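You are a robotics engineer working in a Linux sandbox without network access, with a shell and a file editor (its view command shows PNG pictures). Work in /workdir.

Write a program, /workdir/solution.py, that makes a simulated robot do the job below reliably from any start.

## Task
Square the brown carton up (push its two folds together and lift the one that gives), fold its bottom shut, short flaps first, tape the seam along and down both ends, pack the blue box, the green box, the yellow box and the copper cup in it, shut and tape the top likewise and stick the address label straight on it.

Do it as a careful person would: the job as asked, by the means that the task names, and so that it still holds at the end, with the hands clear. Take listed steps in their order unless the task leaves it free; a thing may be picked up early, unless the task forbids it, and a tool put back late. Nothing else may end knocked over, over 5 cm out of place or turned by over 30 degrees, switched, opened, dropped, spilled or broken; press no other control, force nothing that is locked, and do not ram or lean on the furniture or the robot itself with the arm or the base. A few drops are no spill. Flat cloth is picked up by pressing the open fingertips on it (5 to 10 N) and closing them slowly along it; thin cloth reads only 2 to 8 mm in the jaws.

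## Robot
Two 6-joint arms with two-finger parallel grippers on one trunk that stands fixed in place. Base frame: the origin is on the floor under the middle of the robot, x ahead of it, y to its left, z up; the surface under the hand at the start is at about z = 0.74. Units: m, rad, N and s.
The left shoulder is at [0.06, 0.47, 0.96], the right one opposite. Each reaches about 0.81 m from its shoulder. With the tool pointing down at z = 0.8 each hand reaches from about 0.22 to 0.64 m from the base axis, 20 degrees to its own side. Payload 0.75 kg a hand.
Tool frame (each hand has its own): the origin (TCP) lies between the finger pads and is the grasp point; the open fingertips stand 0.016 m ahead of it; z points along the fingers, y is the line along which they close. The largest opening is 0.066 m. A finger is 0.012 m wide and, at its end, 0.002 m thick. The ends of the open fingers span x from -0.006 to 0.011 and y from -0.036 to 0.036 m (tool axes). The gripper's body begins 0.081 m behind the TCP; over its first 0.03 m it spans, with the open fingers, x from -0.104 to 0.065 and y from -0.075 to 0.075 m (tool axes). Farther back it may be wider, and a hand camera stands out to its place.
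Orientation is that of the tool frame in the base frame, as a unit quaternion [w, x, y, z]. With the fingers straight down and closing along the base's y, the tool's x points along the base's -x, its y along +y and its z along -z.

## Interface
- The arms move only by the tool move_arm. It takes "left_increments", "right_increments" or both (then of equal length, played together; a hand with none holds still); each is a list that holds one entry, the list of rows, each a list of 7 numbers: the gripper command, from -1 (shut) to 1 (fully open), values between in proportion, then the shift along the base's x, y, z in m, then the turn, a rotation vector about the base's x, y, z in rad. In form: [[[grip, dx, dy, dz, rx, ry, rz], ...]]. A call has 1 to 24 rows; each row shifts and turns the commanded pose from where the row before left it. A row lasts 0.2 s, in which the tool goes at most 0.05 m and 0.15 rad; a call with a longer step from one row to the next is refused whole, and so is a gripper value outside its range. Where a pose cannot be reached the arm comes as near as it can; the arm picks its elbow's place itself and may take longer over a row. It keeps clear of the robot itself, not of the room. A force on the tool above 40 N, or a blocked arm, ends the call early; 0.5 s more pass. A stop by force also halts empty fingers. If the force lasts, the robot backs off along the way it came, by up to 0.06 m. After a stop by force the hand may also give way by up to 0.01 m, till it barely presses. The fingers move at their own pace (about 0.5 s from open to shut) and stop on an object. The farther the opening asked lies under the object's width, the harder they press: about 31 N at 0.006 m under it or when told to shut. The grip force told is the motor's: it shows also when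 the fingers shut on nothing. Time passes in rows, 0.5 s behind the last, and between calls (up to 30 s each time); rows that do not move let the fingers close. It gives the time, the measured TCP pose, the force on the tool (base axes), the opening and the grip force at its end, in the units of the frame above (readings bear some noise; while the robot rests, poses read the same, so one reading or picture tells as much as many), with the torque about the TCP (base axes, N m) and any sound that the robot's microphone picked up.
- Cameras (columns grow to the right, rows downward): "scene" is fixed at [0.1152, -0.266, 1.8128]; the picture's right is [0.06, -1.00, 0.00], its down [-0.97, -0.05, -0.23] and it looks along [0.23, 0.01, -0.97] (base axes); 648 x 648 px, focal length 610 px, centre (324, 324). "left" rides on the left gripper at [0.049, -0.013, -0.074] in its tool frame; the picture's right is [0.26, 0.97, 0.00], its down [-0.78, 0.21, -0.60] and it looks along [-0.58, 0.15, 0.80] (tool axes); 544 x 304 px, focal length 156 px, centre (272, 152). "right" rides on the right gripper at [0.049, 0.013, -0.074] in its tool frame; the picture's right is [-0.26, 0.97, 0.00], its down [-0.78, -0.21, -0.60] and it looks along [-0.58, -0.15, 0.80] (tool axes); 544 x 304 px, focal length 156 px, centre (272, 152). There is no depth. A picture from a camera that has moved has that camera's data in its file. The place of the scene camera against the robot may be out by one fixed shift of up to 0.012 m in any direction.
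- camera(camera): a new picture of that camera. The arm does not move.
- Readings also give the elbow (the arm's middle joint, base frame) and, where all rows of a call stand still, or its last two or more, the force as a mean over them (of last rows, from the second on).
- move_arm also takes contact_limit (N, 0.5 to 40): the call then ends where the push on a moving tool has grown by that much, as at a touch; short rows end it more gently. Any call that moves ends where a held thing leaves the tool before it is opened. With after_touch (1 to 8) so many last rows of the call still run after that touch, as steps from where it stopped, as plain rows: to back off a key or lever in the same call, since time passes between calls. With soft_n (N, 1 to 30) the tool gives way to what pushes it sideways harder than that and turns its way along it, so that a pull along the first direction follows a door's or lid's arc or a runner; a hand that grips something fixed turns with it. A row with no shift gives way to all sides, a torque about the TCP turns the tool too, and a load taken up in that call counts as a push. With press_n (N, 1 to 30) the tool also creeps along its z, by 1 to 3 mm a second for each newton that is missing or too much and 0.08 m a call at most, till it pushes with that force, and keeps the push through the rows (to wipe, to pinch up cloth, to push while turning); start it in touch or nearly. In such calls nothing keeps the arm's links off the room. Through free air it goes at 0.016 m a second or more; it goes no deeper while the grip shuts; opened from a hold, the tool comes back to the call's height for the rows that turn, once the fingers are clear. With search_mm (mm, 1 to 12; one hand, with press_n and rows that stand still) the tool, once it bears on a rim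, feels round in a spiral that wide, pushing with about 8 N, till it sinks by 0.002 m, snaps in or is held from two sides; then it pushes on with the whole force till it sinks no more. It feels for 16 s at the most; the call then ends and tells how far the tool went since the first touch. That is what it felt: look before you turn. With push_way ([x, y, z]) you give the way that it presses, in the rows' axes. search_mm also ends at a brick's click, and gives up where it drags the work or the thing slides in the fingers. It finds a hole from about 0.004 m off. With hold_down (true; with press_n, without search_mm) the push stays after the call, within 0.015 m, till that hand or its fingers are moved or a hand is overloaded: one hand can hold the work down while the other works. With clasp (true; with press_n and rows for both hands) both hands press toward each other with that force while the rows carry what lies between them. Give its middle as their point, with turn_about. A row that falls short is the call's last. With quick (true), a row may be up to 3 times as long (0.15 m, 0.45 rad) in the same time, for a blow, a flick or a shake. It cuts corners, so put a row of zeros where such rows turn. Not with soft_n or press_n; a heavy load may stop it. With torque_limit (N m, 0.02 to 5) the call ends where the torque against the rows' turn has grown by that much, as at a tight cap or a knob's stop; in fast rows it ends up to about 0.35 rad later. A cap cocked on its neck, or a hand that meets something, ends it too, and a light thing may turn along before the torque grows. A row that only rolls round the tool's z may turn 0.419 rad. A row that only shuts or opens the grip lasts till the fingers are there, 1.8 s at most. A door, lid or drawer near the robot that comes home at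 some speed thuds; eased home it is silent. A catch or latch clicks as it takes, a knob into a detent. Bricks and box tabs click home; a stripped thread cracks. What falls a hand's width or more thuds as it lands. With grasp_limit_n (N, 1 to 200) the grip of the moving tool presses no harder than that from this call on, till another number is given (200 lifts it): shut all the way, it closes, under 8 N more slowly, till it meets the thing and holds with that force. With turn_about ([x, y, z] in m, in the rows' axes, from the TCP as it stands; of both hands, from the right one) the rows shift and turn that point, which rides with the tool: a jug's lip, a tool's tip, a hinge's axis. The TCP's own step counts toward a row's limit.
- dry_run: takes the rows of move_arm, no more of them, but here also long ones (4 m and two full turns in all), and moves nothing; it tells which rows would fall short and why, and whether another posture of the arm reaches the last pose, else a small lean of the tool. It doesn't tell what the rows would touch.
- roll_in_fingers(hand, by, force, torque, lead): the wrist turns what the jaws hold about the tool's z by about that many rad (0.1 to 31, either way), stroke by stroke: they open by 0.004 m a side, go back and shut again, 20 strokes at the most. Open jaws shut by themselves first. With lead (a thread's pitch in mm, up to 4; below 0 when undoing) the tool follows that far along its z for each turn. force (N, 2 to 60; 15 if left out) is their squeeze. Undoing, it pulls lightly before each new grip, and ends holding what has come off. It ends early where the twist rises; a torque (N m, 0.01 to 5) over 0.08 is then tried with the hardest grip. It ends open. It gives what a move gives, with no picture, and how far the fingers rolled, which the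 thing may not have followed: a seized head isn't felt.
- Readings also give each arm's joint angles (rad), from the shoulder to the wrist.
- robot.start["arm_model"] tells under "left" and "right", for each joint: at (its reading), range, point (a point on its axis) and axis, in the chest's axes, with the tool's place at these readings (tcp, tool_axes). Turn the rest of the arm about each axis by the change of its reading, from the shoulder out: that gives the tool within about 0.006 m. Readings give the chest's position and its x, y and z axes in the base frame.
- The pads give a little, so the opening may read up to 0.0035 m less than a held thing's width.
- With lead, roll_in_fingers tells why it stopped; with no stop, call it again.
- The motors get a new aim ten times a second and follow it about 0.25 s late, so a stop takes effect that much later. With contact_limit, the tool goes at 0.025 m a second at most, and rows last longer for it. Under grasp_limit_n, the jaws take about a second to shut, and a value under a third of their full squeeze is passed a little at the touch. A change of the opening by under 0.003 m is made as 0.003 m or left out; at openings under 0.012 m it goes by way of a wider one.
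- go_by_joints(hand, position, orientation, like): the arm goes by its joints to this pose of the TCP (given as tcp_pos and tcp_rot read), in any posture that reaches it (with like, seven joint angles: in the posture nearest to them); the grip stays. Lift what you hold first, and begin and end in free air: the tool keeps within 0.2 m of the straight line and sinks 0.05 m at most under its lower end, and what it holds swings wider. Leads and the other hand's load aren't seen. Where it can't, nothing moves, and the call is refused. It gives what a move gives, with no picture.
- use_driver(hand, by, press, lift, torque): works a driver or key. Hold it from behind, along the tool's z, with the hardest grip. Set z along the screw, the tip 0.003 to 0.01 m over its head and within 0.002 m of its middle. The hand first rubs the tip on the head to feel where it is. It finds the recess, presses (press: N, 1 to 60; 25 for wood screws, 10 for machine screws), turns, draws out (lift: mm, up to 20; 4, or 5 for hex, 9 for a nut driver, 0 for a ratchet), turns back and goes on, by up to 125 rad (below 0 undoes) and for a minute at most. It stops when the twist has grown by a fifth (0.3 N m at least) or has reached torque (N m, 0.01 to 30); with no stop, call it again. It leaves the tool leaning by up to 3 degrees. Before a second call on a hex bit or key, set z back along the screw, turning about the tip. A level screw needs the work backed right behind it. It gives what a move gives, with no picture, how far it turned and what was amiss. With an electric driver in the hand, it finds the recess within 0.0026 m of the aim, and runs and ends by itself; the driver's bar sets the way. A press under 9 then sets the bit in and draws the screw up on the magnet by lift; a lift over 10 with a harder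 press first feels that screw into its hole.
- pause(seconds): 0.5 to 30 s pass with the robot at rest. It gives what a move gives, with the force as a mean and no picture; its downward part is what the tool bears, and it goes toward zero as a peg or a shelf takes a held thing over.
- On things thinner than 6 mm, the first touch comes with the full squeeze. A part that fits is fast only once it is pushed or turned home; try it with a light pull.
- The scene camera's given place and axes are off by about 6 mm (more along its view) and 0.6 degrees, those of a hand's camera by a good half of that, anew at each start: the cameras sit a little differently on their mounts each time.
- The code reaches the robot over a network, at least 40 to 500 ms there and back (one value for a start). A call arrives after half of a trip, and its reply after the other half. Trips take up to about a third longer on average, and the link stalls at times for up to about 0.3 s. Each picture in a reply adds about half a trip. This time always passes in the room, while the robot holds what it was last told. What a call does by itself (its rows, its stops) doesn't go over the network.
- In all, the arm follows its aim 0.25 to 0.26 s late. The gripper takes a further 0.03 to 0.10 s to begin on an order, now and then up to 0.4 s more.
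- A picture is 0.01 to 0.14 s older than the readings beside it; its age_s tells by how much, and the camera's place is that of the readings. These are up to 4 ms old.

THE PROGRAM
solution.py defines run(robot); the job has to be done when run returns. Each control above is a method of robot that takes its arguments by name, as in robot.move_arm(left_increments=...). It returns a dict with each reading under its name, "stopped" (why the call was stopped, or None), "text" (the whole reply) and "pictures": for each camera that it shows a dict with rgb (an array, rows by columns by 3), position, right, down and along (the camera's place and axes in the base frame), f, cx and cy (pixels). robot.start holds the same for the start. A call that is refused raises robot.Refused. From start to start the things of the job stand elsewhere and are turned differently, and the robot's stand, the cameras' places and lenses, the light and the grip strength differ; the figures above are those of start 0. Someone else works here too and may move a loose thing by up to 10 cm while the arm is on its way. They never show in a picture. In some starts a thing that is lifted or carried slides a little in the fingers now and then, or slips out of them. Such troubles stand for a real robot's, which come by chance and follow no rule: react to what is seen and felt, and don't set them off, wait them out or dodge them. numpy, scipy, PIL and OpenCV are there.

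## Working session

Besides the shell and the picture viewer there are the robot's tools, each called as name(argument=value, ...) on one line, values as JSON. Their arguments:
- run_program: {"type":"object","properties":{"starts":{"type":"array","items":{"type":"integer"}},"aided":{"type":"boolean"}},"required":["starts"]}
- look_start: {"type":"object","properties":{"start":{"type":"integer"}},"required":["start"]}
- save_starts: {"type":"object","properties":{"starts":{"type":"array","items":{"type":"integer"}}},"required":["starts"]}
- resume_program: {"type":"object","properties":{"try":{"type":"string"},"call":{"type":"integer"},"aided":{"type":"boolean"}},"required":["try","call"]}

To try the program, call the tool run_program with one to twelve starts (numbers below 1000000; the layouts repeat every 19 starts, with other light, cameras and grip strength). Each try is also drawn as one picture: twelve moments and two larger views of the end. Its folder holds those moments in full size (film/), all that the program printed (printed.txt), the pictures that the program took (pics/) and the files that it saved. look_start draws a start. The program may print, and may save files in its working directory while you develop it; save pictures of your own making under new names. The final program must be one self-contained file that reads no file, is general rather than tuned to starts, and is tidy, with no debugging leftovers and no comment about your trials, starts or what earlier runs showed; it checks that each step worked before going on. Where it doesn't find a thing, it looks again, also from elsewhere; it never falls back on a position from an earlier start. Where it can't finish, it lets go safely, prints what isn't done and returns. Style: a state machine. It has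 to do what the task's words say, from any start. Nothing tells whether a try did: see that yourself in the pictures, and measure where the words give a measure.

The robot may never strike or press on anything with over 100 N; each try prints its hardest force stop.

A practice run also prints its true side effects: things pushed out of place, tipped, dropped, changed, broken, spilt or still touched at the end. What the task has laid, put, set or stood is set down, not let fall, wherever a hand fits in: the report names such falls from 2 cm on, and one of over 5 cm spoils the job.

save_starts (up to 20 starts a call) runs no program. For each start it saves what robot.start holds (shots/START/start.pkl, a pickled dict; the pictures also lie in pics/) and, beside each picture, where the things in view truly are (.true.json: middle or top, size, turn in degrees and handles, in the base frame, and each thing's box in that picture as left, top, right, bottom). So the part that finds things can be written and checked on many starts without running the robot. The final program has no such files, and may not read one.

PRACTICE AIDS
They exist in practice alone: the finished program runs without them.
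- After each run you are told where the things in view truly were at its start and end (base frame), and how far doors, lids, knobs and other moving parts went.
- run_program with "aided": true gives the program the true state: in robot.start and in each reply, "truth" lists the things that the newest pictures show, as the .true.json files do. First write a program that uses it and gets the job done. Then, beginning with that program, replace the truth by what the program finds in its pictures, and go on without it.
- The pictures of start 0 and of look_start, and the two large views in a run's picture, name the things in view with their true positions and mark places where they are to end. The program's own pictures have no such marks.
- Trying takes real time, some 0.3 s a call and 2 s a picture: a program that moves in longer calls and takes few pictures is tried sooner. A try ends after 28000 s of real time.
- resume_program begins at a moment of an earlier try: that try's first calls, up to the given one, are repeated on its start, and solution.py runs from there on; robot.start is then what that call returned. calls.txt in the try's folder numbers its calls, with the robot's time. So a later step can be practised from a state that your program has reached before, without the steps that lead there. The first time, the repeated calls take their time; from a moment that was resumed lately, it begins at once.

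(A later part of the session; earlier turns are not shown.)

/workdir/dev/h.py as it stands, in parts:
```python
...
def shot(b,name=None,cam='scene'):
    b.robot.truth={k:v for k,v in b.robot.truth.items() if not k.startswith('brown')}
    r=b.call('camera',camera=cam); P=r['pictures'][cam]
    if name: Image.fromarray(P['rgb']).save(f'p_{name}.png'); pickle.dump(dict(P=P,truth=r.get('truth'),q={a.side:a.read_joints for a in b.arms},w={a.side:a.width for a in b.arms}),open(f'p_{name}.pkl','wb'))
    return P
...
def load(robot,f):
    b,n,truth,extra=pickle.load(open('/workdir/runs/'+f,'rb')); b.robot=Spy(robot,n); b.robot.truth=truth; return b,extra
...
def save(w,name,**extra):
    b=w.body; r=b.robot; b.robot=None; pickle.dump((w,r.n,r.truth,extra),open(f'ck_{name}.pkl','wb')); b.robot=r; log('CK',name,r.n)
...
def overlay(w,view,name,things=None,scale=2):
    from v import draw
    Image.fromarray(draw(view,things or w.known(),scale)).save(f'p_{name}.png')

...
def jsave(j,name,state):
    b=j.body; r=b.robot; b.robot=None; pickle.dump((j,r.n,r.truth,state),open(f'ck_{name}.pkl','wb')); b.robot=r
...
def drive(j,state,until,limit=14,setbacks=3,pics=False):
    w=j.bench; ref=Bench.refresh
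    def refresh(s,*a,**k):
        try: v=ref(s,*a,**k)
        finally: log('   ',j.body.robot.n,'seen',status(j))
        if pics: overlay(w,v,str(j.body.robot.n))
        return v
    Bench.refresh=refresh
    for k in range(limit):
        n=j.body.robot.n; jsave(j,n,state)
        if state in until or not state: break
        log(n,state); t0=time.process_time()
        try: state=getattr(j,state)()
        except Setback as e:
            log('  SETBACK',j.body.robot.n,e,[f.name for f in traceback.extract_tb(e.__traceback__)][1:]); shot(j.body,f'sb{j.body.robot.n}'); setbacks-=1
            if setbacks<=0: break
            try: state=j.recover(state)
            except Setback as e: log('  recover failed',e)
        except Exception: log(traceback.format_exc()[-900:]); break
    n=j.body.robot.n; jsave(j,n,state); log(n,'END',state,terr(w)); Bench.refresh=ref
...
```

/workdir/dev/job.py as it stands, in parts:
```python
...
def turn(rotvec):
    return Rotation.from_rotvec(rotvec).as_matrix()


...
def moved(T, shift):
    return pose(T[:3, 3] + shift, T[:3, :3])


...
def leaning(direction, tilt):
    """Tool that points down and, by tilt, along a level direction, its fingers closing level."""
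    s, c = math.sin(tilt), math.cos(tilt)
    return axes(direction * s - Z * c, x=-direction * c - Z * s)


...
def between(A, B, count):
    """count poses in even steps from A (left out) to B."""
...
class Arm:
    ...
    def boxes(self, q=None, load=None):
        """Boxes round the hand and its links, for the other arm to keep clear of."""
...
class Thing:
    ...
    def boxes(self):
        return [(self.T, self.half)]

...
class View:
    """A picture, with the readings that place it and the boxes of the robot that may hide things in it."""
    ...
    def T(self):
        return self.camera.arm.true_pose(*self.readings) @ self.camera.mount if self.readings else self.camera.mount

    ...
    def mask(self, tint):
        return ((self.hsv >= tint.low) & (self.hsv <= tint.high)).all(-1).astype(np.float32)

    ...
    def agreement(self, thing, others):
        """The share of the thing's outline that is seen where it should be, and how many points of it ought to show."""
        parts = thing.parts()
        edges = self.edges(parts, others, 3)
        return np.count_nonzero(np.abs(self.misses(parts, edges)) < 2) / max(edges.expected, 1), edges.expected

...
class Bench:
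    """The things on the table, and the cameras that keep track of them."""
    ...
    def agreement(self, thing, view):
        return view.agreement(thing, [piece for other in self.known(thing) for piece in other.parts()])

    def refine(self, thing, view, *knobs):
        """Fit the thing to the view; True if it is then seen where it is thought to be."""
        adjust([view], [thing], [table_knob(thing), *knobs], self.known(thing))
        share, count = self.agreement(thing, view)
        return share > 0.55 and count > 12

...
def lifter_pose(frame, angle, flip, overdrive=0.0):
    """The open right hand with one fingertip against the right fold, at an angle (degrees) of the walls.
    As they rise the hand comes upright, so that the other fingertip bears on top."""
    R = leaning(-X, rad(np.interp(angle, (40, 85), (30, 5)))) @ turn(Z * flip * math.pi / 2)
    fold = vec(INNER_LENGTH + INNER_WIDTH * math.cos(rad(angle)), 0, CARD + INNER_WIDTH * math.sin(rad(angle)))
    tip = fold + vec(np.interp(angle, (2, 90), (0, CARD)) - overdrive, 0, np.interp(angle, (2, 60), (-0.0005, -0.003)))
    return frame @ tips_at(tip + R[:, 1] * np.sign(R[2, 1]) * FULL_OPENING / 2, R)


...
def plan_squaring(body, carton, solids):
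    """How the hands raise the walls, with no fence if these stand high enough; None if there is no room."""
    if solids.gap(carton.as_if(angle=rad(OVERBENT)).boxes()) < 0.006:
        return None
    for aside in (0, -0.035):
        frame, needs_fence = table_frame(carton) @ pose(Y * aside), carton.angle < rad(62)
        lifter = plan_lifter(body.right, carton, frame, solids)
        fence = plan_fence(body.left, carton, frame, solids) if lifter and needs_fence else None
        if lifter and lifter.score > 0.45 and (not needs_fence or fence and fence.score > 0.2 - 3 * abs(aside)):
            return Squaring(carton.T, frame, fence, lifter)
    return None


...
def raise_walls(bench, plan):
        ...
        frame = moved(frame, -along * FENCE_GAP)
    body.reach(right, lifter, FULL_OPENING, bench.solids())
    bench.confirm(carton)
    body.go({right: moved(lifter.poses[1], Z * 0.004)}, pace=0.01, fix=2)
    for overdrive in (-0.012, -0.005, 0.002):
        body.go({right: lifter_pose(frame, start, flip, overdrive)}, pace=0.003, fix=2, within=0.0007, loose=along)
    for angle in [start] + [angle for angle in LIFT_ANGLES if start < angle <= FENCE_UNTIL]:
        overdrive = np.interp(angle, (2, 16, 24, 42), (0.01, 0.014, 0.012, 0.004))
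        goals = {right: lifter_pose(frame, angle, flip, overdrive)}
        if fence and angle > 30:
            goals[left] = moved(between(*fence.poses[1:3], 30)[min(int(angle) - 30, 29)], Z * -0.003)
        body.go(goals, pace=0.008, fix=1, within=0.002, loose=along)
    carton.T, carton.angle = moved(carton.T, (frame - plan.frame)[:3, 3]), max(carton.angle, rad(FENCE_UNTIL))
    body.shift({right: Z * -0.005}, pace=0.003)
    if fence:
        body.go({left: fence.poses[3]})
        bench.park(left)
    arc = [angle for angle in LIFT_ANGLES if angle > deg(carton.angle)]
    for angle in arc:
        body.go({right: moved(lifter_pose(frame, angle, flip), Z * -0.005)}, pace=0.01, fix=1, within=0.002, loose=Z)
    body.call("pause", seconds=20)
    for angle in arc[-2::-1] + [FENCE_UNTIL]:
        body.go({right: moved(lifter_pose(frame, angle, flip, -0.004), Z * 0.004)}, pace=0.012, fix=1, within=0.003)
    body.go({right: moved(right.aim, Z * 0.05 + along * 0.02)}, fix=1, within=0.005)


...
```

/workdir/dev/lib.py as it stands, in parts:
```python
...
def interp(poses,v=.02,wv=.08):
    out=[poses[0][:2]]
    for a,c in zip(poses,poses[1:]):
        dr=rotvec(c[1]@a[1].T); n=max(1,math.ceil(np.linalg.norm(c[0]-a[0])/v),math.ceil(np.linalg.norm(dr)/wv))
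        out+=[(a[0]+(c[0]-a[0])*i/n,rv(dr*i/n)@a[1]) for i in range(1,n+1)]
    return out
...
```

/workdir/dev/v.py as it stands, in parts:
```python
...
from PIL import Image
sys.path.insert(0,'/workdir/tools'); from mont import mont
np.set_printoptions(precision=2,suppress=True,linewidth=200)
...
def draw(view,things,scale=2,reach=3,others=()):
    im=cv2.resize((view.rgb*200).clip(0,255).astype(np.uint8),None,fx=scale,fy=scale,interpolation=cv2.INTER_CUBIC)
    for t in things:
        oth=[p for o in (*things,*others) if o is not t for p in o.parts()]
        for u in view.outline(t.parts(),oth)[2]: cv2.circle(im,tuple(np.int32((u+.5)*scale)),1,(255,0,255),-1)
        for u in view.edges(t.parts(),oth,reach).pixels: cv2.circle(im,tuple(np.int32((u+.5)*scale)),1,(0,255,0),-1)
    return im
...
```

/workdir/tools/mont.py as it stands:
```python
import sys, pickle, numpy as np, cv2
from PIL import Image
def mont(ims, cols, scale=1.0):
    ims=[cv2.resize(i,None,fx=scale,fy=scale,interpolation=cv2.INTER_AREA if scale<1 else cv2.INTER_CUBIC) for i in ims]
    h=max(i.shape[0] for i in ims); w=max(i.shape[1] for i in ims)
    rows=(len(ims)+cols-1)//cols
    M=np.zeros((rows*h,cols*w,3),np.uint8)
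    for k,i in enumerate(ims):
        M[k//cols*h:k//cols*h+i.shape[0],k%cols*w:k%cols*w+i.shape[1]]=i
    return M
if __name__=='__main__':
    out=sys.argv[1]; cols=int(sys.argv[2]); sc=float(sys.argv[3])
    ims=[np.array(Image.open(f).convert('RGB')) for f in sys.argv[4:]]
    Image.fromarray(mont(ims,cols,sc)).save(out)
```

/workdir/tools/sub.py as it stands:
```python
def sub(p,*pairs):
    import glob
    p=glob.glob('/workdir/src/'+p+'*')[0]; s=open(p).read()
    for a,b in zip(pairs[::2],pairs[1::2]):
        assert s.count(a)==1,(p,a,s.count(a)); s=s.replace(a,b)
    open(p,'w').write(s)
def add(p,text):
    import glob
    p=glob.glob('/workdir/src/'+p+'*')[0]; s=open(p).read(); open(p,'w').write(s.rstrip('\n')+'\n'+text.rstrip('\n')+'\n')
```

View /workdir/view/m.png

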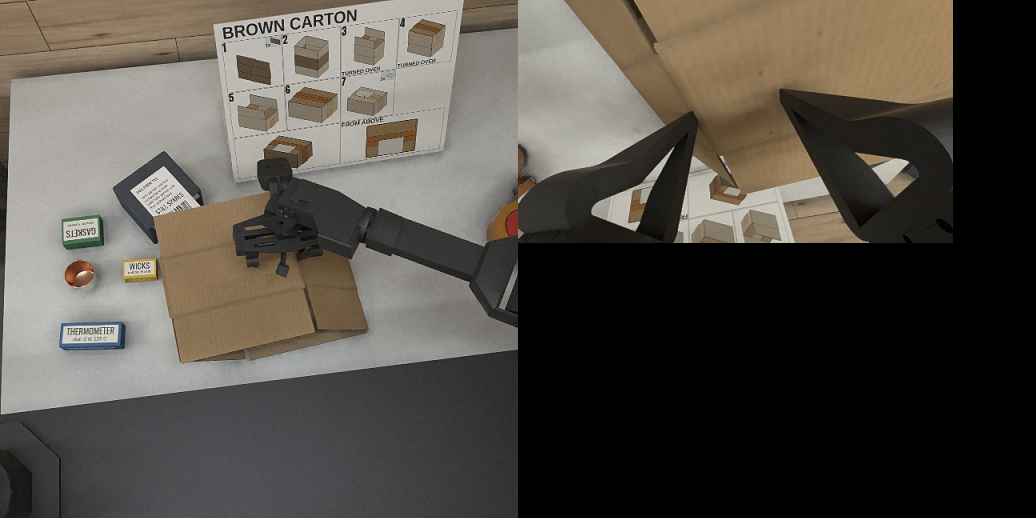

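```bash
cd /workdir && python3 - <<'E'
import sys; sys.path.insert(0,'/workdir/tools')
from sub import *
sub('58','''    As they rise the hand comes upright, so that the other fingertip bears on top."""
    R = leaning(-X, rad(np.interp(angle, (40, 85), (30, 5)))) @ turn(Z * flip * math.pi / 2)
    fold = vec(INNER_LENGTH + INNER_WIDTH * math.cos(rad(angle)), 0, CARD + INNER_WIDTH * math.sin(rad(angle)))
    tip = fold + vec(np.interp(angle, (2, 90), (0, CARD)) - overdrive, 0, np.interp(angle, (2, 60), (-0.0005, -0.003)))
''','''    As they rise that fingertip goes down the wall, clear of the slit at the fold, till the other one bears on top."""
    tilt, below = np.interp(angle, (40, 76), (30, 18)), np.interp(angle, (2, 42, 85), (0.0005, 0.003, 0.0176))
    R = leaning(-X, rad(tilt)) @ turn(Z * flip * math.pi / 2)
    fold = vec(INNER_LENGTH + INNER_WIDTH * math.cos(rad(angle)), 0, CARD + INNER_WIDTH * math.sin(rad(angle)))
    outwards = np.interp(angle, (2, 90), (0, CARD)) - below * math.tan(rad(min(tilt, 90 - angle)))
    tip = fold + vec(outwards - overdrive, 0, -below)
''','''        goals = {right: lifter_pose(frame, angle, flip, overdrive)}
        if fence and angle > 30:
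            goals[left] = moved(between(*fence.poses[1:3], 30)[min(int(angle) - 30, 29)], Z * -0.003)
        body.go(goals, pace=0.008, fix=1, within=0.002, loose=along)
''','''        if fence and 30 < angle < 70:
            body.go({left: moved(between(*fence.poses[1:3], 30)[min(int(angle) - 30, 29)], Z * -0.005)})
        body.go({right: lifter_pose(frame, angle, flip, overdrive)}, pace=0.008, fix=1, within=0.002, loose=along)
''','''    body.go({right: moved(right.aim, Z * 0.05 + along * 0.02)}, fix=1, within=0.005)''',
'''    body.go({right: [moved(right.aim, along * 0.02 + Z * height) for height in (0.006, 0.065)]}, fix=1, within=0.005)''',
'''rad(OVERBENT)).boxes()) < 0.006:''','''rad(OVERBENT)).boxes()) < 0.006 + FENCE_GAP:''')
E
cut -c1-170 runs/116_start22/log.txt | sed -n '/^595 pack/,/^968/p'; cat src/55_items.py src/70_packing.py
```

```text
595 pack
    596 seen C(358,-222) y-37 r0 a90/90 s90,90,0,0 l90,90,-6,2 [kb90 fb90 lb90 rb90] err cart(2,-3;-1)
  > 596 take left blue box
614 pack
    618 seen C(358,-222) y-37 r0 a90/90 s90,90,0,0 l90,90,-6,2 [kb90 fb90 lb90 rb90] err cart(2,-3;-1)
  > 618 take left yellow box
643 pack
    647 seen C(358,-222) y-37 r0 a90/90 s90,90,0,0 l90,90,-6,2 [kb90 fb90 lb90 rb90] err cart(2,-3;-1)
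  > 647 take left copper cup
667 pack
    672 seen C(358,-222) y-37 r0 a90/90 s90,90,0,0 l90,90,-6,2 [kb90 fb90 lb90 rb90] err cart(2,-3;-1)
  > 672 clasp_and_lead
719 pack
    730 seen C(376,-160) y-64 r0 a90/90 s90,90,0,0 l90,90,-6,0 [kb90 fb90 lb90 rb90] err cart(3,-3;-1)
  > 730 clasp_and_lead
774 pack
    786 seen C(446,-174) y-76 r-90 a90/90 s90,90,0,0 l90,90,2,-0 [kb90 fb90 lb90 rb90] err cart(4,-4;-1)
  > 786 pinch_and_lead right
818 pack
    825 seen C(425,-200) y-4 r180 a90/90 s90,90,0,0 l90,90,2,-1 [kb90 fb90 lb90 rb90] err cart(4,-4;-0)
  > 825 take left green box
847 pack
    852 seen C(425,-200) y-4 r180 a90/90 s90,90,0,0 l90,90,3,-1 [kb90 fb90 lb90 rb90] err cart(4,-4;-0)
  > 852 take right green box
895 pack
    899 seen C(425,-200) y-4 r180 a90/90 s90,90,0,0 l90,90,3,-1 [kb90 fb90 lb90 rb90] err cart(4,-4;-0)
  > 899 take left yellow box
926 pack
    931 seen C(425,-200) y-4 r180 a90/90 s90,90,0,0 l90,90,4,-1 [kb90 fb90 lb90 rb90] err cart(4,-4;-0)
  > 931 take right yellow box
  SETBACK 941 the yellow box is not where it was ['pack', 'pack', 'g', 'take']
947 pack
    952 seen C(425,-200) y-4 r180 a90/90 s90,90,0,0 l90,90,4,-1 [kb90 fb90 lb90 rb90] err cart(4,-4;-0)
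  > 952 take right yellow box
  SETBACK 962 the yellow box is not where it was ['pack', 'pack', 'g', 'take']
968 pack
# ---------------------------------------------------------------- picking and placing

# Items that are in the way go to the left; from one arm to the other they go by way of the middle.
STORE, HANDOVER = vec(0.34, 0.27, 0), vec(0.36, 0.04, 0)
ITEM_SPACING = 0.036
WORK_AREA = (planar(0.45, -0.25, 0), vec(0.3, 0.25, 0.05))


def azimuths(item):
    return rad(np.arange(0, 360, 20)) if item.round else (0, math.pi)


def any_grips(item):
    """Tool poses in the item's frame that take it by its middle, and their costs."""
    grips, costs = [], []
    askew = rad([(0, 0)] if item.round else [(0, 0), (10, 0), (-10, 0), (0, 15), (0, -15), (0, 25), (0, -25)])
    for azimuth, tilt, (roll, skew), flip in itertools.product(azimuths(item), rad([0, 15, 30, 45, 55]), askew, (0, math.pi)):
        if 2 * item.half[1] / math.cos(skew) + 0.012 * abs(skew) > FULL_OPENING - 0.01:
            continue
        way = heading(azimuth)
        height = max(item.half[2] - 0.02, 0.008 + 0.007 * math.sin(tilt) + 0.03 * abs(roll) - item.half[2])
        grip = tips_at(way * 0.008 * math.sin(tilt) + Z * height, turn(way * roll) @ leaning(way, tilt) @ turn(Z * flip))
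        grips.append(planar(0, 0, skew, 0) @ grip)
        costs.append(0.3 * tilt + 2 * abs(roll) + 1.2 * abs(skew))
    return np.array(grips), np.array(costs)


def as_held(item, grip):
    """A box that is taken askew turns square between the closing fingers."""
    return grip if item.round else planar(0, 0, -wrap(bearing(grip[:3, 1]) - SQUARE, math.pi), 0) @ grip


def open_for(item):
    return min(2 * item.half[1] + 0.024, FULL_OPENING)


def descents(down):
    """For each tool pose, the path that comes down to it."""
    above = down.copy()
    above[:, :3, 3] += Z * 0.05 - down[:, :3, 2] * 0.02
    return np.stack([above, down], 1)


def load_balls(item, grip):
    """The item as balls in the frame of the tool that holds it."""
    radius = np.linalg.norm(item.half[1:])
    centres = np.linspace(-1, 1, 3)[:, None] * X * max(item.half[0] - radius / 2, 0)
    return np.column_stack([apply(np.linalg.inv(grip), centres), np.full(3, radius)])


def check_hold(arm, item):
    if abs(arm.width - 2 * item.half[1]) > 0.008:
        raise Setback(f"the {item.name} is not between the fingers")


def take(bench, arm, item, grip, way):
    """Go over the item, look at it once more, grip it and lift it."""
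    body, solids, thought = bench.body, bench.solids(item), item.T[:3, 3]
    bench.park(body.other(arm))
    choice = arm.choose(descents(item.T @ grip[None]), 0, solids, open_for(item), (way,))
    if choice is None:
        raise Setback(f"the {item.name} is out of reach")
    body.reach(arm, choice, open_for(item), solids + item.boxes())
    if not bench.locate(item, bench.look(arm)) or np.linalg.norm(item.T[:3, 3] - thought) > 0.012:
        raise Setback(f"the {item.name} is not where it was")
    down = item.T @ grip
    body.go({arm: moved(down, Z * 0.026 - down[:3, 2] * 0.005)}, fix=2, within=0.0015)
    body.go({arm: down}, pace=0.01, fix=2, within=0.0015)
    body.grip(arm, 0)
    check_hold(arm, item)
    arm.held = item, as_held(item, grip)
    arm.load = load_balls(*arm.held)
    body.go({arm: moved(down, Z * 0.06)}, pace=0.015, fix=1, within=0.005)
    check_hold(arm, item)


def set_down(body, arm, item, down):
    """Lower the held item to the tool pose down and open the fingers."""
    check_hold(arm, item)
    body.move({arm: moved(down, Z * 0.006)}, pace=0.01, fix=2, within=0.0015)
    body.move({arm: down}, pace=0.003, fix=1, within=0.0015)
    arm.load, arm.held = NO_LOAD, None
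    body.grip(arm, min(2 * item.half[1] + 0.012, FULL_OPENING))


def free_places(bench, item, near, zone=()):
    """Poses for the item with room all round it, the nearest to a point first."""
    spots = GRID[::6, ::6].reshape(-1, 3)
    spots = spots[(spots[:, 0] > bench.near_edge + 0.06) & (spots[:, 0] < 0.56) & (np.abs(spots[:, 1] - 0.1) < 0.26)]
    solids = bench.solids(item) + zone
    spots = spots[solids.distance(spots + Z * 0.01) > item.half[1] + ITEM_SPACING]
    for x, y, _ in sorted(spots, key=lambda spot: np.linalg.norm(flat(spot - near))):
        for yaw in rad([0, 60, 120, 30, 90, 150] if not item.round else [0, 90]):
            T = item.at(x, y, yaw)
            if solids.gap([(T, item.half)]) > ITEM_SPACING:
                yield T
                yield T @ pose(R=turn(Z * math.pi))


def plan_transfer(bench, item, goals):
    """The arm, the grip and the way down with which the item gets to the first of the goals that it can."""
    solids, (grips, costs) = bench.solids(item), any_grips(item)
    worth = {(arm, way): arm.rate(descents(item.T @ grips), solids, open_for(item), (way,))[0] - costs
             for way in (False, True) for arm in bench.body.arms}
    held = np.array([as_held(item, grip) for grip in grips])
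    for goal in itertools.islice(goals, 400 * any(np.isfinite(scores).any() for scores in worth.values())):
        for (arm, way), scores in worth.items():
            able = np.flatnonzero(np.isfinite(scores) & (scores > scores.max() - 0.3))
            choice = len(able) and arm.choose(descents(goal @ held[able]), scores.max() - scores[able], solids, open_for(item), (way,))
            if choice and choice.score > 0.5:
                return arm, grips[able[choice.index]], choice
    return None


def deliver(bench, arm, choice):
    body, (item, grip) = bench.body, arm.held
    body.travel(arm, choice.joints[0], bench.solids(item), gently=True)
    item.T = choice.poses[1] @ np.linalg.inv(grip)
    set_down(body, arm, item, choice.poses[1])
    body.go({arm: choice.poses[0]}, fix=1, within=0.005)


def let_go(bench, arm, keep=False):
    """Get the hand clear. An item that it holds is set down at a free place; with keep, the fingers stay shut."""
    body = bench.body
    body.rebase(arm)
    if arm.held and abs(arm.width - 2 * arm.held[0].half[1]) > 0.008:
        arm.held = None
    if not keep and not arm.held:
        arm.load = NO_LOAD
        body.grip(arm, min(arm.width + 0.012, FULL_OPENING))
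    if np.abs(arm.read_joints - HOME).max() > 0.2:
        body.back_off(arm)
    if arm.held:
        item, grip = arm.held
        choice = next(filter(None, (arm.choose(descents(T @ grip[None]), 0, bench.solids(item), open_for(item), (arm.flipped,))
                                    for T in free_places(bench, item, item.T[:3, 3]))), None)
        if choice is None:
            raise Setback(f"there is no place for the {item.name}")
        deliver(bench, arm, choice)


def transfer(bench, item, goals):
    """Carry the item to one of the goals, or else nearer to where both arms can get at it; False if it cannot be moved."""
    def from_handover(T):
        return np.linalg.norm(flat(T[:3, 3] - HANDOVER))

    nearer = (T for T in free_places(bench, item, HANDOVER) if from_handover(T) < from_handover(item.T) - 0.03)
    plan = plan_transfer(bench, item, goals) or plan_transfer(bench, item, nearer)
    if plan:
        arm, grip, choice = plan
        take(bench, arm, item, grip, choice.joints[0, 4] < 0)
        deliver(bench, arm, choice)
    return bool(plan)


def store_one(bench, items, zone):
    """Move one of the items to the side, out of the zone; False if none of them can be moved."""
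    return any(transfer(bench, item, free_places(bench, item, STORE, zone)) for item in sorted(items, key=lambda item: -item.T[1, 3]))


def slide_path(thing, goal):
    return [thing.T, *between(thing.T, goal, steps(thing.T, goal, 0.03, 0.15))]


def slide(bench, arm, thing, goal, opening=FULL_OPENING):
    """Press the open fingertips on the thing's upper side and draw it to the goal; False if the arm cannot."""
    body, paths, costs = bench.body, [], []
    for azimuth, tilt in itertools.product(rad(np.arange(0, 360, 15)), rad([0, 20, 40, 55])):
        R = leaning(heading(azimuth), tilt)
        grip = np.linalg.inv(thing.T) @ tips_at(apply(thing.T, thing.top) + Z * 0.006 * math.sin(tilt), R)
        if thing is bench.carton or abs(grip[1, 1]) * opening / 2 < thing.half[1] - 0.007:
            path = [T @ grip for T in slide_path(thing, goal)]
            paths.append([moved(path[0], Z * 0.05), *path, moved(path[-1], Z * 0.05)])
            costs.append(0.3 * tilt)
    choice = arm.choose(paths, np.array(costs), bench.solids(thing), opening) if paths else None
    if choice is None:
        return False
    bench.park(body.other(arm))
    body.reach(arm, choice, opening, bench.solids())
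    bench.confirm(thing)
    body.go({arm: moved(choice.poses[1], Z * 0.003)}, pace=0.01, fix=2, within=0.0015)
    body.press(arm, -Z, 9, choice.poses[2:-1], pace=0.008)
    for _ in range(2):
        body.press(arm, -Z, 9, [choice.poses[-2]], wait=1, pace=0.008)
    thing.T = goal
    body.go({arm: moved(arm.aim, Z * 0.05)}, fix=1, within=0.005)
    return True


def within_reach(bench, item):
    """Whether a hand could take the item, were the other loose things out of its way."""
    solids, (grips, costs) = bench.solids(bench.carton, *bench.items), any_grips(item)
    return item.round or any(arm.choose(descents(item.T @ grips), costs, solids, open_for(item)) for arm in bench.body.arms)


def draw_nearer(bench, item):
    """Slide a box that cannot be gripped to where it can; False if there is no such way."""
    solids, (grips, costs) = bench.solids(item), any_grips(item)
    for far, way, spin in itertools.product((0.03, 0.06, 0.09), rad([180, 210, 150, 240, 120]), rad([0, -30, 30, -60, 60])):
        goal = moved(item.T @ pose(R=turn(Z * spin)), heading(way) * far)
        if solids.gap([(T, item.half) for T in slide_path(item, goal)[1:]]) > 0.006:
            for arm in bench.body.arms:
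                choice = arm.choose(descents(goal @ grips), costs, solids, open_for(item))
                if choice and choice.score > 0.6 and slide(bench, arm, item, goal, 0.045):
                    return True
    return False


def make_room(bench, item, zone):
    """For an item that no hand can get at: move a neighbour away, or else the item itself."""
    around = [(item.T, item.half + 0.03)]
    neighbours = [other for other in bench.items if other is not item and Solids(around).gap(other.boxes()) < 0.03]
    if not store_one(bench, neighbours, zone + around) and (item.round or not draw_nearer(bench, item)):
        raise Setback(f"there is no way to move the {item.name}")


def items_in(bench, zone):
    return [item for item in bench.items if Solids(zone).gap(item.boxes()) < 0.014]


def clear_one(bench, zone):
    """Take a step towards having no item in the zone; False if there is none."""
    inside = items_in(bench, zone)
    if inside and not store_one(bench, inside, zone):
        make_room(bench, inside[0], zone)
    return bool(inside)
# ---------------------------------------------------------------- packing

FLOOR = TABLE + 0.0068
# The hand fits into the carton only leaning, and with its fingertips no lower than this over the floor.
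PACKING_TILT, PACKING_HEIGHT, PACKING_ACROSS = rad(23), 0.037, 0.038
# Beside the carton there has to be room in which the right arm can take an item.
PACKING_LEFTMOST = -0.165
# Places along the carton: where an item goes down, how far it sweeps the one before it aside, and where it stays.
SLOTS = {"green box": (-0.03, -0.034, -0.034), "yellow box": (0.034, -0.04, 0.034),
         "blue box": (-0.018, 0.04, 0.036), "copper cup": (-0.022, -0.022, -0.022)}


def packing_grips(item):
    """Tool poses in the item's frame. A box is held by one end, so that the other can reach down to the floor."""
    point, pitch = vec(0, 0, item.half[2] - 0.009), 0.0
    if not item.round:
        point = vec(item.half[0] * 0.62, 0, item.half[2] - 0.012)
        along, up = point[[0, 2]] + item.half[[0, 2]]
        pitch = math.asin(PACKING_HEIGHT / math.hypot(along, up)) - math.atan2(up, along)
    return np.array([planar(0, 0, azimuth, 0) @ tips_at(point, leaning(X, PACKING_TILT - pitch)) for azimuth in azimuths(item)])


def packing_frame(carton):
    """Frame on the carton's floor with x along the seam and y away from the right arm."""
    yaw = wrap(bearing(carton.T[:3, 0]) + rad(30), math.pi) - rad(30)
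    return planar(*carton.T[:2, 3], yaw, FLOOR)


def plan_packing(arm, item, carton, solids):
    """How the item, held in a packing grip, is lowered into the carton, makes room there and comes to its place."""
    frame, (enter, sweep, rest) = packing_frame(carton), SLOTS[item.name]

    def tool(along, height):
        skew = np.clip(abs(along) - 0.022, 0, 0.018) * np.sign(along) * rad(16) / 0.018
        point = vec(along, PACKING_ACROSS - 0.25 * max(height - 0.06, 0), PACKING_HEIGHT + height)
        return frame @ tips_at(point, leaning(heading(math.pi / 2 - skew), PACKING_TILT))

    path = [tool(enter / 3, 0.165), tool(enter / 3, 0.045), tool(enter, 0.038), tool(enter, 0.009),
            tool(sweep, 0.009), tool(rest, 0.007), tool(rest, 0), tool(rest / 2, 0.045), tool(0, 0.165)]
    return arm.choose([path], 0, solids, ways=(False,))


def packing_grip(arm, item, T, solids):
    """The grip in which the arm can take the item at the pose T to pack it, or None."""
    grips = packing_grips(item)
    choice = arm.choose(descents(T @ grips), 0, solids, open_for(item), ways=(False,))
    return grips[choice.index] if choice and choice.score > 0.5 else None


def is_packed(bench, view, item):
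    """Whether the item is seen in the carton, or was put there and is not seen elsewhere."""
    frame = packing_frame(bench.carton)
    if not bench.locate(item, view):
        floor = view.project(apply(frame, np.stack(np.mgrid[-0.1:0.1:CELL, -0.065:0.065:CELL, 0.02:0.021], -1)[:, :, 0]))
        hue = sample(view.hsv[..., 0], floor)
        if (sample(view.mask(item.tint), floor) * (np.abs(hue - np.median(hue)) > 7)).sum() > 15:
            return True
    return (np.abs(apply(np.linalg.inv(frame), item.T[:3, 3])[:2]) < (HALF_LENGTH, HALF_WIDTH)).all()


def pack(bench, item):
    """Take one step towards having the item in the carton."""
    body, arm, carton, solids = bench.body, bench.body.right, bench.carton, bench.solids(item)
    grip = packing_grip(arm, item, item.T, solids)
    if grip is None:
        handy = (T for T in free_places(bench, item, vec(0.34, -0.03, 0))
                 if all(packing_grip(arm, item, moved(T, Y * shift), solids) is not None for shift in (0.012, -0.005)))
        if not transfer(bench, item, handy):
            make_room(bench, item, [(planar(0.34, -0.03, 0), vec(0.08, 0.06, 0.05))])
        return
    choice = plan_packing(arm, item, carton, bench.solids(carton, item))
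    take(bench, arm, item, grip, False)
    body.travel(arm, choice.joints[0], solids, gently=True)
    body.go({arm: choice.poses[0]}, fix=2, within=0.002)
    for T in choice.poses[1:6]:
        body.go({arm: T}, pace=0.008, fix=2, within=0.0015)
    set_down(body, arm, item, choice.poses[6])
    item.T = choice.poses[6] @ np.linalg.inv(grip)
    for T in choice.poses[7:]:
        body.go({arm: T}, pace=0.012, fix=1, within=0.002)
```

```bash
cd /workdir && cat src/45_seeing.py; ls runs/116_start22/pics | grep right | tail -8 | tr '\n' ' '
```

```text
# ---------------------------------------------------------------- seeing

CELL = 0.004
GRID_X, GRID_Y = np.arange(0.1, 0.85, CELL), np.arange(-0.85, 0.55, CELL)
GRID = np.stack(np.meshgrid(GRID_X, GRID_Y, [TABLE], indexing="ij"), -1)[:, :, 0]
Edges = namedtuple("Edges", "index local pixels normals expected")


def rim(piece, eye):
    """The edges that make a part's outline as seen from the eye, in its unit shape."""
    hull = piece.hull
    front = hull.equations @ np.linalg.solve(piece.M, np.append(eye, 1)) > 0
    faces, opposite = np.nonzero(front[:, None] & ~front[hull.neighbors])
    return hull.points[hull.simplices[faces[:, None], (opposite[:, None] + (1, 2)) % 3]]


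def entry(piece, eye, points):
    """At what share of the way from the eye to each point a part begins; infinite where the ray misses it."""
    planes = piece.hull.equations @ np.linalg.inv(piece.M)
    rate = (points - eye) @ planes[:, :3].T + 1e-12
    share = -(planes @ np.append(eye, 1)) / rate
    first, last = np.where(rate < 0, share, 0).max(1), np.where(rate > 0, share, np.inf).min(1)
    return np.where(first < last, first, np.inf)


def sample(image, pixels):
    pixels = pixels.astype(np.float32).clip(-9, 9999)
    return cv2.remap(image, pixels[..., 0], pixels[..., 1], cv2.INTER_LINEAR)


class Camera:
    """Where a camera sits, in the base frame or on an arm's tool, and what white looks like to it."""

    def __init__(self, arm=None):
        self.arm, self.name = arm, arm.side if arm else "scene"
        self.mount = self.given = self.white = None


class View:
    """A picture, with the readings that place it and the boxes of the robot that may hide things in it."""

    def __init__(self, camera, picture, screens):
        self.camera, self.screens = camera, [part(T, half) for T, half in screens]
        self.focus, self.centre = picture["f"], vec(picture["cx"], picture["cy"]) - 0.5
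        self.readings = camera.arm and (camera.arm.read_joints, camera.arm.read_pose)
        rgb = picture["rgb"].astype(np.float32)
        if camera.mount is None:
            given = pose(picture["position"], axes(picture["along"], x=picture["right"]))
            camera.mount = camera.given = np.linalg.inv(camera.arm.read_pose) @ given if camera.arm else given
            seen = self.on_table(rgb)[(GRID_X > 0.25) & (GRID_X < 0.55)].reshape(-1, 3)
            light = seen.min(1)
            camera.white = np.median(seen[light >= np.quantile(light[light > 0], 0.85)], 0)
        self.rgb = cv2.GaussianBlur(rgb / camera.white, (0, 0), 0.6)
        self.hsv = cv2.cvtColor(self.rgb, cv2.COLOR_RGB2HSV)
        self.hsv[..., 0] = (self.hsv[..., 0] + 60) % 360 - 60

    @property
    def T(self):
        return self.camera.arm.true_pose(*self.readings) @ self.camera.mount if self.readings else self.camera.mount

    def project(self, points):
        seen = apply(np.linalg.inv(self.T), points)
        return self.centre + self.focus * seen[..., :2] / seen[..., 2:].clip(1e-4)

    def mask(self, tint):
        return ((self.hsv >= tint.low) & (self.hsv <= tint.high)).all(-1).astype(np.float32)

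    def on_table(self, image):
        """The picture laid onto the table's grid."""
        return sample(image, self.project(GRID))

    def cover(self, piece, origin, shape):
        """The cells of a grid on the table that a part hides."""
        eye, points = self.T[:3, 3], apply(piece.M, piece.hull.points)
        shadow = eye + (points - eye) * ((eye[2] - TABLE) / (eye[2] - points[:, 2:]).clip(0.01))
        outline = cv2.convexHull(np.int32(16 * (shadow - origin)[:, 1::-1] / CELL))
        return cv2.fillConvexPoly(np.zeros(shape, np.uint8), outline, 1, shift=4) > 0

    def outline(self, parts, others):
        """Points on the outline of the parts that ought to show: their part, their place on it and the way out."""
        T, eye, found = self.T, self.T[:3, 3], []
        for i, piece in enumerate(parts):
            for a, b in rim(piece, eye):
                rays = unit(apply(piece.M, [a, b]) - eye)
                normal = unit(np.cross(*rays))
                normal *= np.sign(normal @ (eye - apply(piece.M, piece.hull.points.mean(0))))
                count = math.ceil(np.linalg.norm(rays[1] - rays[0]) * self.focus / 4 - 0.25)
                found += [(i, *local, *normal) for local in a + (b - a) * (np.arange(count)[:, None] + 0.5) / max(count, 1)]
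        found = np.array(found)
        index, local, normals = found[:, 0].astype(int), found[:, 1:4], found[:, 4:]
        points = on_parts(parts, index, local)
        beside = points + normals * 2.5 * np.linalg.norm(points - eye, axis=1, keepdims=True) / self.focus
        pixels = self.project(points)
        shows = ((pixels > 3) & (pixels < np.array(self.rgb.shape[1::-1]) - 4)).all(1)
        for piece in parts + others + self.screens:
            alike = np.array([mine.tint == piece.tint for mine in parts])[index]
            shows &= entry(piece, eye, beside) > np.where(alike, 1e9, 0.99)
        return index[shows], local[shows], pixels[shows], unit(normals[shows] @ T[:3, :2])

    def edges(self, parts, others, reach):
        """Where the outline of the parts is in fact, if within reach (px) of where it is expected."""
        index, local, pixels, normals = self.outline(parts, others)
        found, open_ = np.zeros(len(index), bool), np.ones(len(index), bool)
        offsets = np.arange(-reach - 3, reach + 3.1, 0.5)
        for tint in {parts[i].tint for i in index}:
            mine = np.array([piece.tint == tint for piece in parts])[index]
            lines = pixels[mine, None] + normals[mine, None] * offsets[:, None]
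            level, inside = sample(self.rgb, lines) @ tint.mix, sample(self.mask(tint), lines) > 0.4
            shaded = sample(self.mask(DARK) if self.readings and tint not in (DARK, WHITE) else 0 * self.rgb[..., 0], lines) > 0.5
            drop = level[:, 4:-8] - level[:, 8:-4]
            fits = (inside[:, 1:-11] | inside[:, 3:-9]) & ~inside[:, 12:] & ~shaded[:, 12:] & (drop > 0.04)
            rows, best = np.arange(len(drop)), np.where(fits, drop, 0).argmax(1).clip(1, drop.shape[1] - 2)
            before, peak, after = (drop[rows, best + step] for step in (-1, 0, 1))
            shift = offsets[6 + best] + 0.25 * ((after - before) / (2 * peak - before - after).clip(1e-6)).clip(-2, 2)
            pixels[mine] += normals[mine] * shift[:, None]
            found[mine], open_[mine] = fits[rows, best], ~shaded[:, len(offsets) // 2 + 6]
        return Edges(index[found], local[found], pixels[found], normals[found], np.count_nonzero(open_ | found))

    def misses(self, parts, edges):
        return ((self.project(on_parts(parts, edges.index, edges.local)) - edges.pixels) * edges.normals).sum(1)

    def agreement(self, thing, others):
        """The share of the thing's outline that is seen where it should be, and how many points of it ought to show."""
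        parts = thing.parts()
        edges = self.edges(parts, others, 3)
        return np.count_nonzero(np.abs(self.misses(parts, edges)) < 2) / max(edges.expected, 1), edges.expected

    def search(self, thing, poses, area, others):
        """Slide the thing, from each of the poses, over the area's cells; put it where its colours match best."""
        size, best, seen = 161, (0.0, poses[0]), {}
        taken = np.any([self.cover(piece, GRID[0, 0], area.shape) for piece in others] + [np.zeros_like(area)], 0)
        for thing.T in poses:
            parts = thing.parts()
            origin = thing.T[:3, 3] - CELL * (size // 2)
            covers = [self.cover(piece, origin, (size, size)) for piece in parts]
            score = 0
            for tint in {piece.tint for piece in parts}:
                if tint not in seen:
                    seen[tint] = self.on_table(self.mask(tint)) * ~taken
                inside = np.zeros((size, size), bool)
                for piece, cover in zip(parts, covers):
                    inside[cover] = piece.tint == tint
                around = cv2.dilate(np.uint8(inside), np.ones((9, 9))) > inside
                kernel = np.float32(inside / max(inside.sum(), 1) - around / max(around.sum(), 1))
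                score = score + cv2.filter2D(seen[tint], -1, kernel, borderType=cv2.BORDER_CONSTANT)
            cell = np.unravel_index(np.argmax(score * area), area.shape)
            if score[cell] > best[0]:
                best = (score[cell], moved(thing.T, flat(GRID[cell] - thing.T[:3, 3])))
        thing.T = best[1]
        return best[0]


def on_parts(parts, index, local):
    M = np.array([piece.M for piece in parts])[index]
    return np.einsum("nij,nj->ni", M[:, :3, :3], local) + M[:, :3, 3]


# Something that a fit may change: put(values) sets it, now holds its present values, spread tells how large they likely are.
Knob = namedtuple("Knob", "put now spread")


def number_knob(owner, name, spread, expected):
    return Knob(lambda values: setattr(owner, name, expected + values.reshape(np.shape(expected))),
                np.atleast_1d(getattr(owner, name) - expected), np.atleast_1d(spread))


def flap_knob(flaps, key, spread):
    present = flaps[key]
    return Knob(lambda values: flaps.update({key: present + values[0]}), np.zeros(1), vec(spread))


def pose_knob(owner, name, frame, spread, expected=None):
    """Shifts along and turns about the axes of the frame, away from the expected pose (or the present one)."""
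    present = np.linalg.inv(frame) @ getattr(owner, name)
    start = present if expected is None else np.linalg.inv(frame) @ expected
    now = present @ np.linalg.inv(start)
    return Knob(lambda values: setattr(owner, name, frame @ pose(values[:3], turn(values[3:])) @ start),
                np.r_[now[:3, 3], turn_of(now[:3, :3])], np.array(spread))


def table_knob(thing):
    return pose_knob(thing, "T", pose(thing.T[:3, 3]), (0.04, 0.04, 0, 0, 0, 0.2))


def adjust(views, things, knobs, others=(), reaches=(10, 5, 3)):
    """Turn the knobs till the things' outlines lie on the edges seen in the views."""
    spread = np.concatenate([knob.spread for knob in knobs])
    splits = np.cumsum([len(knob.spread) for knob in knobs])[:-1]
    free = np.diag(spread)[spread > 0]
    x = np.concatenate([knob.now for knob in knobs])[spread > 0] / spread[spread > 0]

    def misses(values, sightings):
        for knob, mine in zip(knobs, np.split(values @ free, splits)):
            knob.put(mine)
        parts = {thing: thing.parts() for thing in things}
        return np.concatenate([view.misses(parts[thing], edges) for view, thing, edges in sightings])

    for reach in reaches:
        sightings = [(view, thing, view.edges(thing.parts(), [piece for other in (*things, *others) if other is not thing
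                                                              for piece in other.parts()], reach))
                     for view in views for thing in things]
        now = misses(x, sightings)
        slope = np.column_stack([(misses(x + step, sightings) - now) / 1e-3 for step in 1e-3 * np.eye(len(x))])
        change = np.zeros(len(x))
        for width in reach * vec(1, 0.7, 0.5, 0.35, 0.25, 0.25, 0.25):
            weighted = slope.T / (1 + ((now + slope @ change) / width) ** 2) / (reach / 2) ** 2
            change = -np.linalg.solve(weighted @ slope + np.eye(len(x)), weighted @ now + x)
        x += change
        misses(x, sightings)
587_right.json 587_right.png 633_right.json 633_right.png 905_right.json 905_right.png 984_right.json 984_right.png 
```

```bash
cd /workdir && python3 - <<'E'
s=open('dev/h.py').read()
s=s.replace("""    Bench.refresh=refresh
    for k in range(limit):""","""    Bench.refresh=refresh; lk=Bench.look; last=[]
    def look(s,*a,**k):
        v=lk(s,*a,**k); last[:]=last[-1:]+[(v,{t.name:t.T for t in s.all},copy.deepcopy(vars(s.carton)))]; return v
    Bench.look=look
    for k in range(limit):""")
s=s.replace("""shot(j.body,f'sb{j.body.robot.n}'); setbacks-=1""","""jsave(j,f'sb{j.body.robot.n}',last); last and overlay(w,last[-1][0],f'sv{j.body.robot.n}',scale=1); shot(j.body,f'sb{j.body.robot.n}'); setbacks-=1""")
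s=s.replace("Bench.refresh=ref\n","Bench.refresh=ref; Bench.look=lk\n")
open('dev/h.py','w').write(s)
E
ls runs/116_start22/pics | grep 'right.png' | sort -n | tail -8 | tr '\n' ' '; python3 tools/mont.py view/m.png 2 1 $(ls runs/116_start22/pics/*right.png | sort -t/ -k4 -n | tail -1) runs/116_start22/p_end.png
```

```text
633_right.png 905_right.png 984_right.png 1005_right.png 1026_right.png 1047_right.png 1068_right.png 1089_right.png 
```

View /workdir/view/m.png

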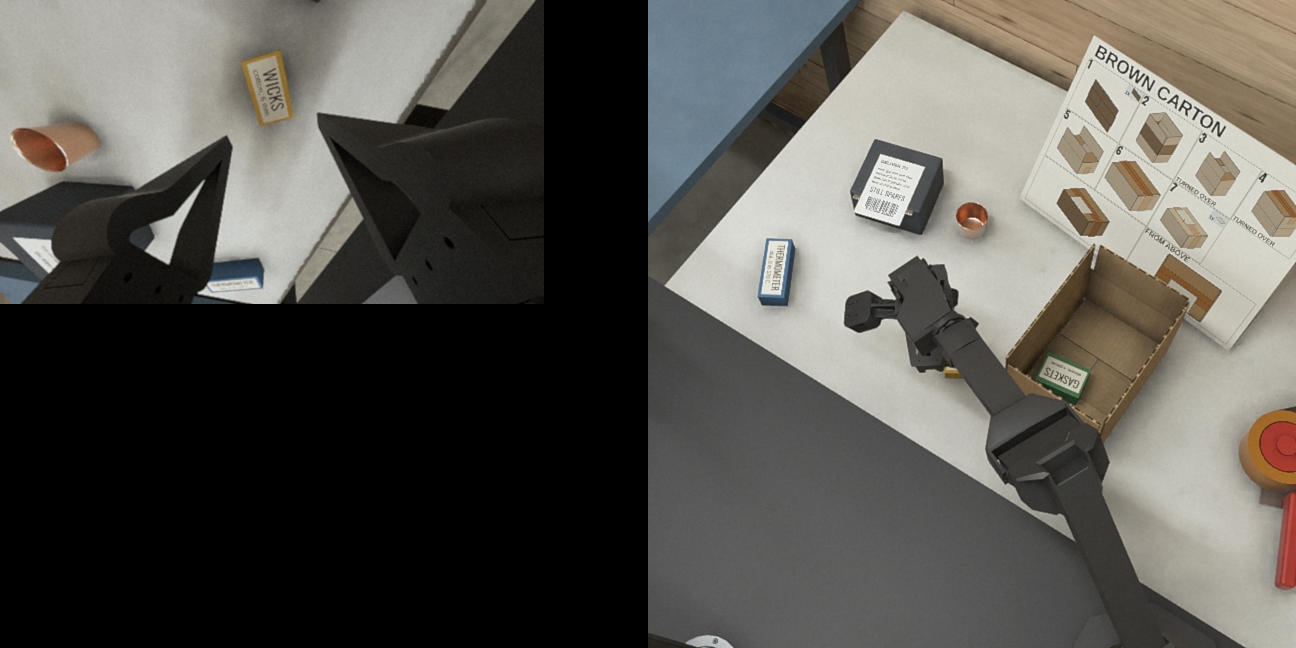

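```bash
cd /workdir && sed -n 1,24p src/40_things.py; sed -n 36,80p src/40_things.py; cat > /tmp/g.py <<'E'
import sys; sys.path.insert(0,'/workdir/dev')
from job import *
import pickle,glob,json
from PIL import Image
from v import draw
np.set_printoptions(precision=3,suppress=True,linewidth=180)
d='/workdir/runs/116_start22/'
j,*_=pickle.load(open(d+'ck_1047.pkl','rb'))
b=j.body; w=j.bench; a=b.right
P=json.load(open(d+'pics/1089_right.json')); P['rgb']=np.array(Image.open(d+'pics/1089_right.png').convert('RGB'))
for k in('f','cx','cy'): P.setdefault(k,{'f':156,'cx':272,'cy':152}[k])
v=View(w.cameras[a],P,[]); it=w.items[0]; print(it.name,it.T[:3,3],w.agreement(it,v))
print(w.refine(it,v),w.agreement(it,v),it.T[:3,3]); print(v.hsv[90,240:258].T, w.cameras[a].white)
im=draw(v,[it],4)[150:550,900:1300]; m=np.kron(v.mask(it.tint),np.ones((4,4)))[150:550,900:1300]
Image.fromarray(np.hstack([im,np.uint8(m[...,None]*np.ones(3)*255)])).save('view/m.png')
E
tools/py /tmp/g.py
```

```text
# ---------------------------------------------------------------- things

# A colour: its bounds in hue, saturation and brightness (the table has 1), and the mix of red, green and blue
# that drops at the edge of something that has it.
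Tint = namedtuple("Tint", "low high mix")
BROWN = Tint((18, 0.22, 0.12), (42, 1, 2), (1, 0, -1))
ORANGE = Tint((20, 0.55, 0.15), (42, 1, 2), (1, 0, -1))
COPPER = Tint((2, 0.2, 0.2), (27, 1, 2), (1.5, -1, -0.5))
RED = Tint((-20, 0.45, 0.2), (12, 1, 2), (1, -1, 0))
YELLOW = Tint((41, 0.35, 0.25), (62, 1, 2), (0.5, 0.5, -1))
GREEN = Tint((85, 0.18, 0.15), (165, 1, 2), (-1, 2, -1))
BLUE = Tint((190, 0.3, 0.15), (235, 1, 2), (-1, 0, 1))
WHITE = Tint((-60, 0, 0.68), (300, 0.16, 2), (0.3, 0.3, 0.3))
DARK = Tint((-60, 0, 0), (300, 0.33, 0.5), (-0.3, -0.3, -0.3))

# What a thing looks like is given in parts: a unit shape, the matrix that sizes and places it, and a colour.
Part = namedtuple("Part", "hull M tint")
CUBE = ConvexHull(list(itertools.product((1, -1), repeat=3)))
DRUM, BOWL = (ConvexHull([heading(angle) * (1 if z > 0 else foot) + Z * z for angle in rad(np.arange(0, 360, 15)) for z in (1, -1)])
              for foot in (1, 0.82))


def part(T, half, tint=None, hull=CUBE):
    return Part(hull, T * np.append(half, 1), tint)
class Thing:
    """Something that stands on the table, as a box with x along its length. T is None till it has been seen."""

    yaws, least_match = range(0, 180, 10), 0.12

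    def __init__(self, name, size, tint=None, round_=False):
        self.name, self.half, self.tint, self.round = name, np.array(size) / 2, tint, round_
        self.T = None

    def at(self, x, y, yaw, floor=TABLE):
        return planar(x, y, yaw, floor + self.half[2])

    def guesses(self, x, y):
        """The poses that a search for it tries at a place."""
        return [self.at(x, y, yaw) for yaw in rad(self.yaws)]

    def boxes(self):
        return [(self.T, self.half)]

    def parts(self):
        return [part(self.T, self.half, self.tint, BOWL if self.round else CUBE)]

    @property
    def top(self):
        """The middle of its upper side, in its own frame."""
        return Z * self.half[2]


def make_items():
    return [Thing("green box", (0.07, 0.052, 0.028), GREEN), Thing("yellow box", (0.06, 0.036, 0.024), YELLOW),
            Thing("blue box", (0.105, 0.042, 0.032), BLUE), Thing("copper cup", (0.052, 0.052, 0.042), COPPER, round_=True)]


LABEL_HALF = vec(0.057, 0.038, 0.0002)


class Feeder(Thing):
    """The label feeder; the label lies on top and stands out over its edge along x."""

    yaws, least_match = range(100, 260, 8), 0.5

    def __init__(self):
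        super().__init__("label feeder", (0.118, 0.12, 0.075), DARK)

    @property
yellow box [ 0.341 -0.035  0.752] (np.float64(0.037037037037037035), np.int64(27))
False (np.float64(0.037037037037037035), np.int64(27)) [ 0.341 -0.035  0.752]
[[38.55  41.729 39.845 38.66  38.79  37.339 36.086 33.505 35.668 37.799 38.823 39.523 39.97  39.534 37.361 36.907 40.038 42.819]
 [ 0.112  0.099  0.097  0.097  0.098  0.097  0.103  0.167  0.315  0.477  0.601  0.651  0.629  0.497  0.318  0.204  0.156  0.143]
 [ 0.513  0.507  0.508  0.494  0.482  0.474  0.478  0.488  0.517  0.584  0.642  0.663  0.66   0.675  0.726  0.761  0.756  0.736]] [212.553 213.188 207.422]
```

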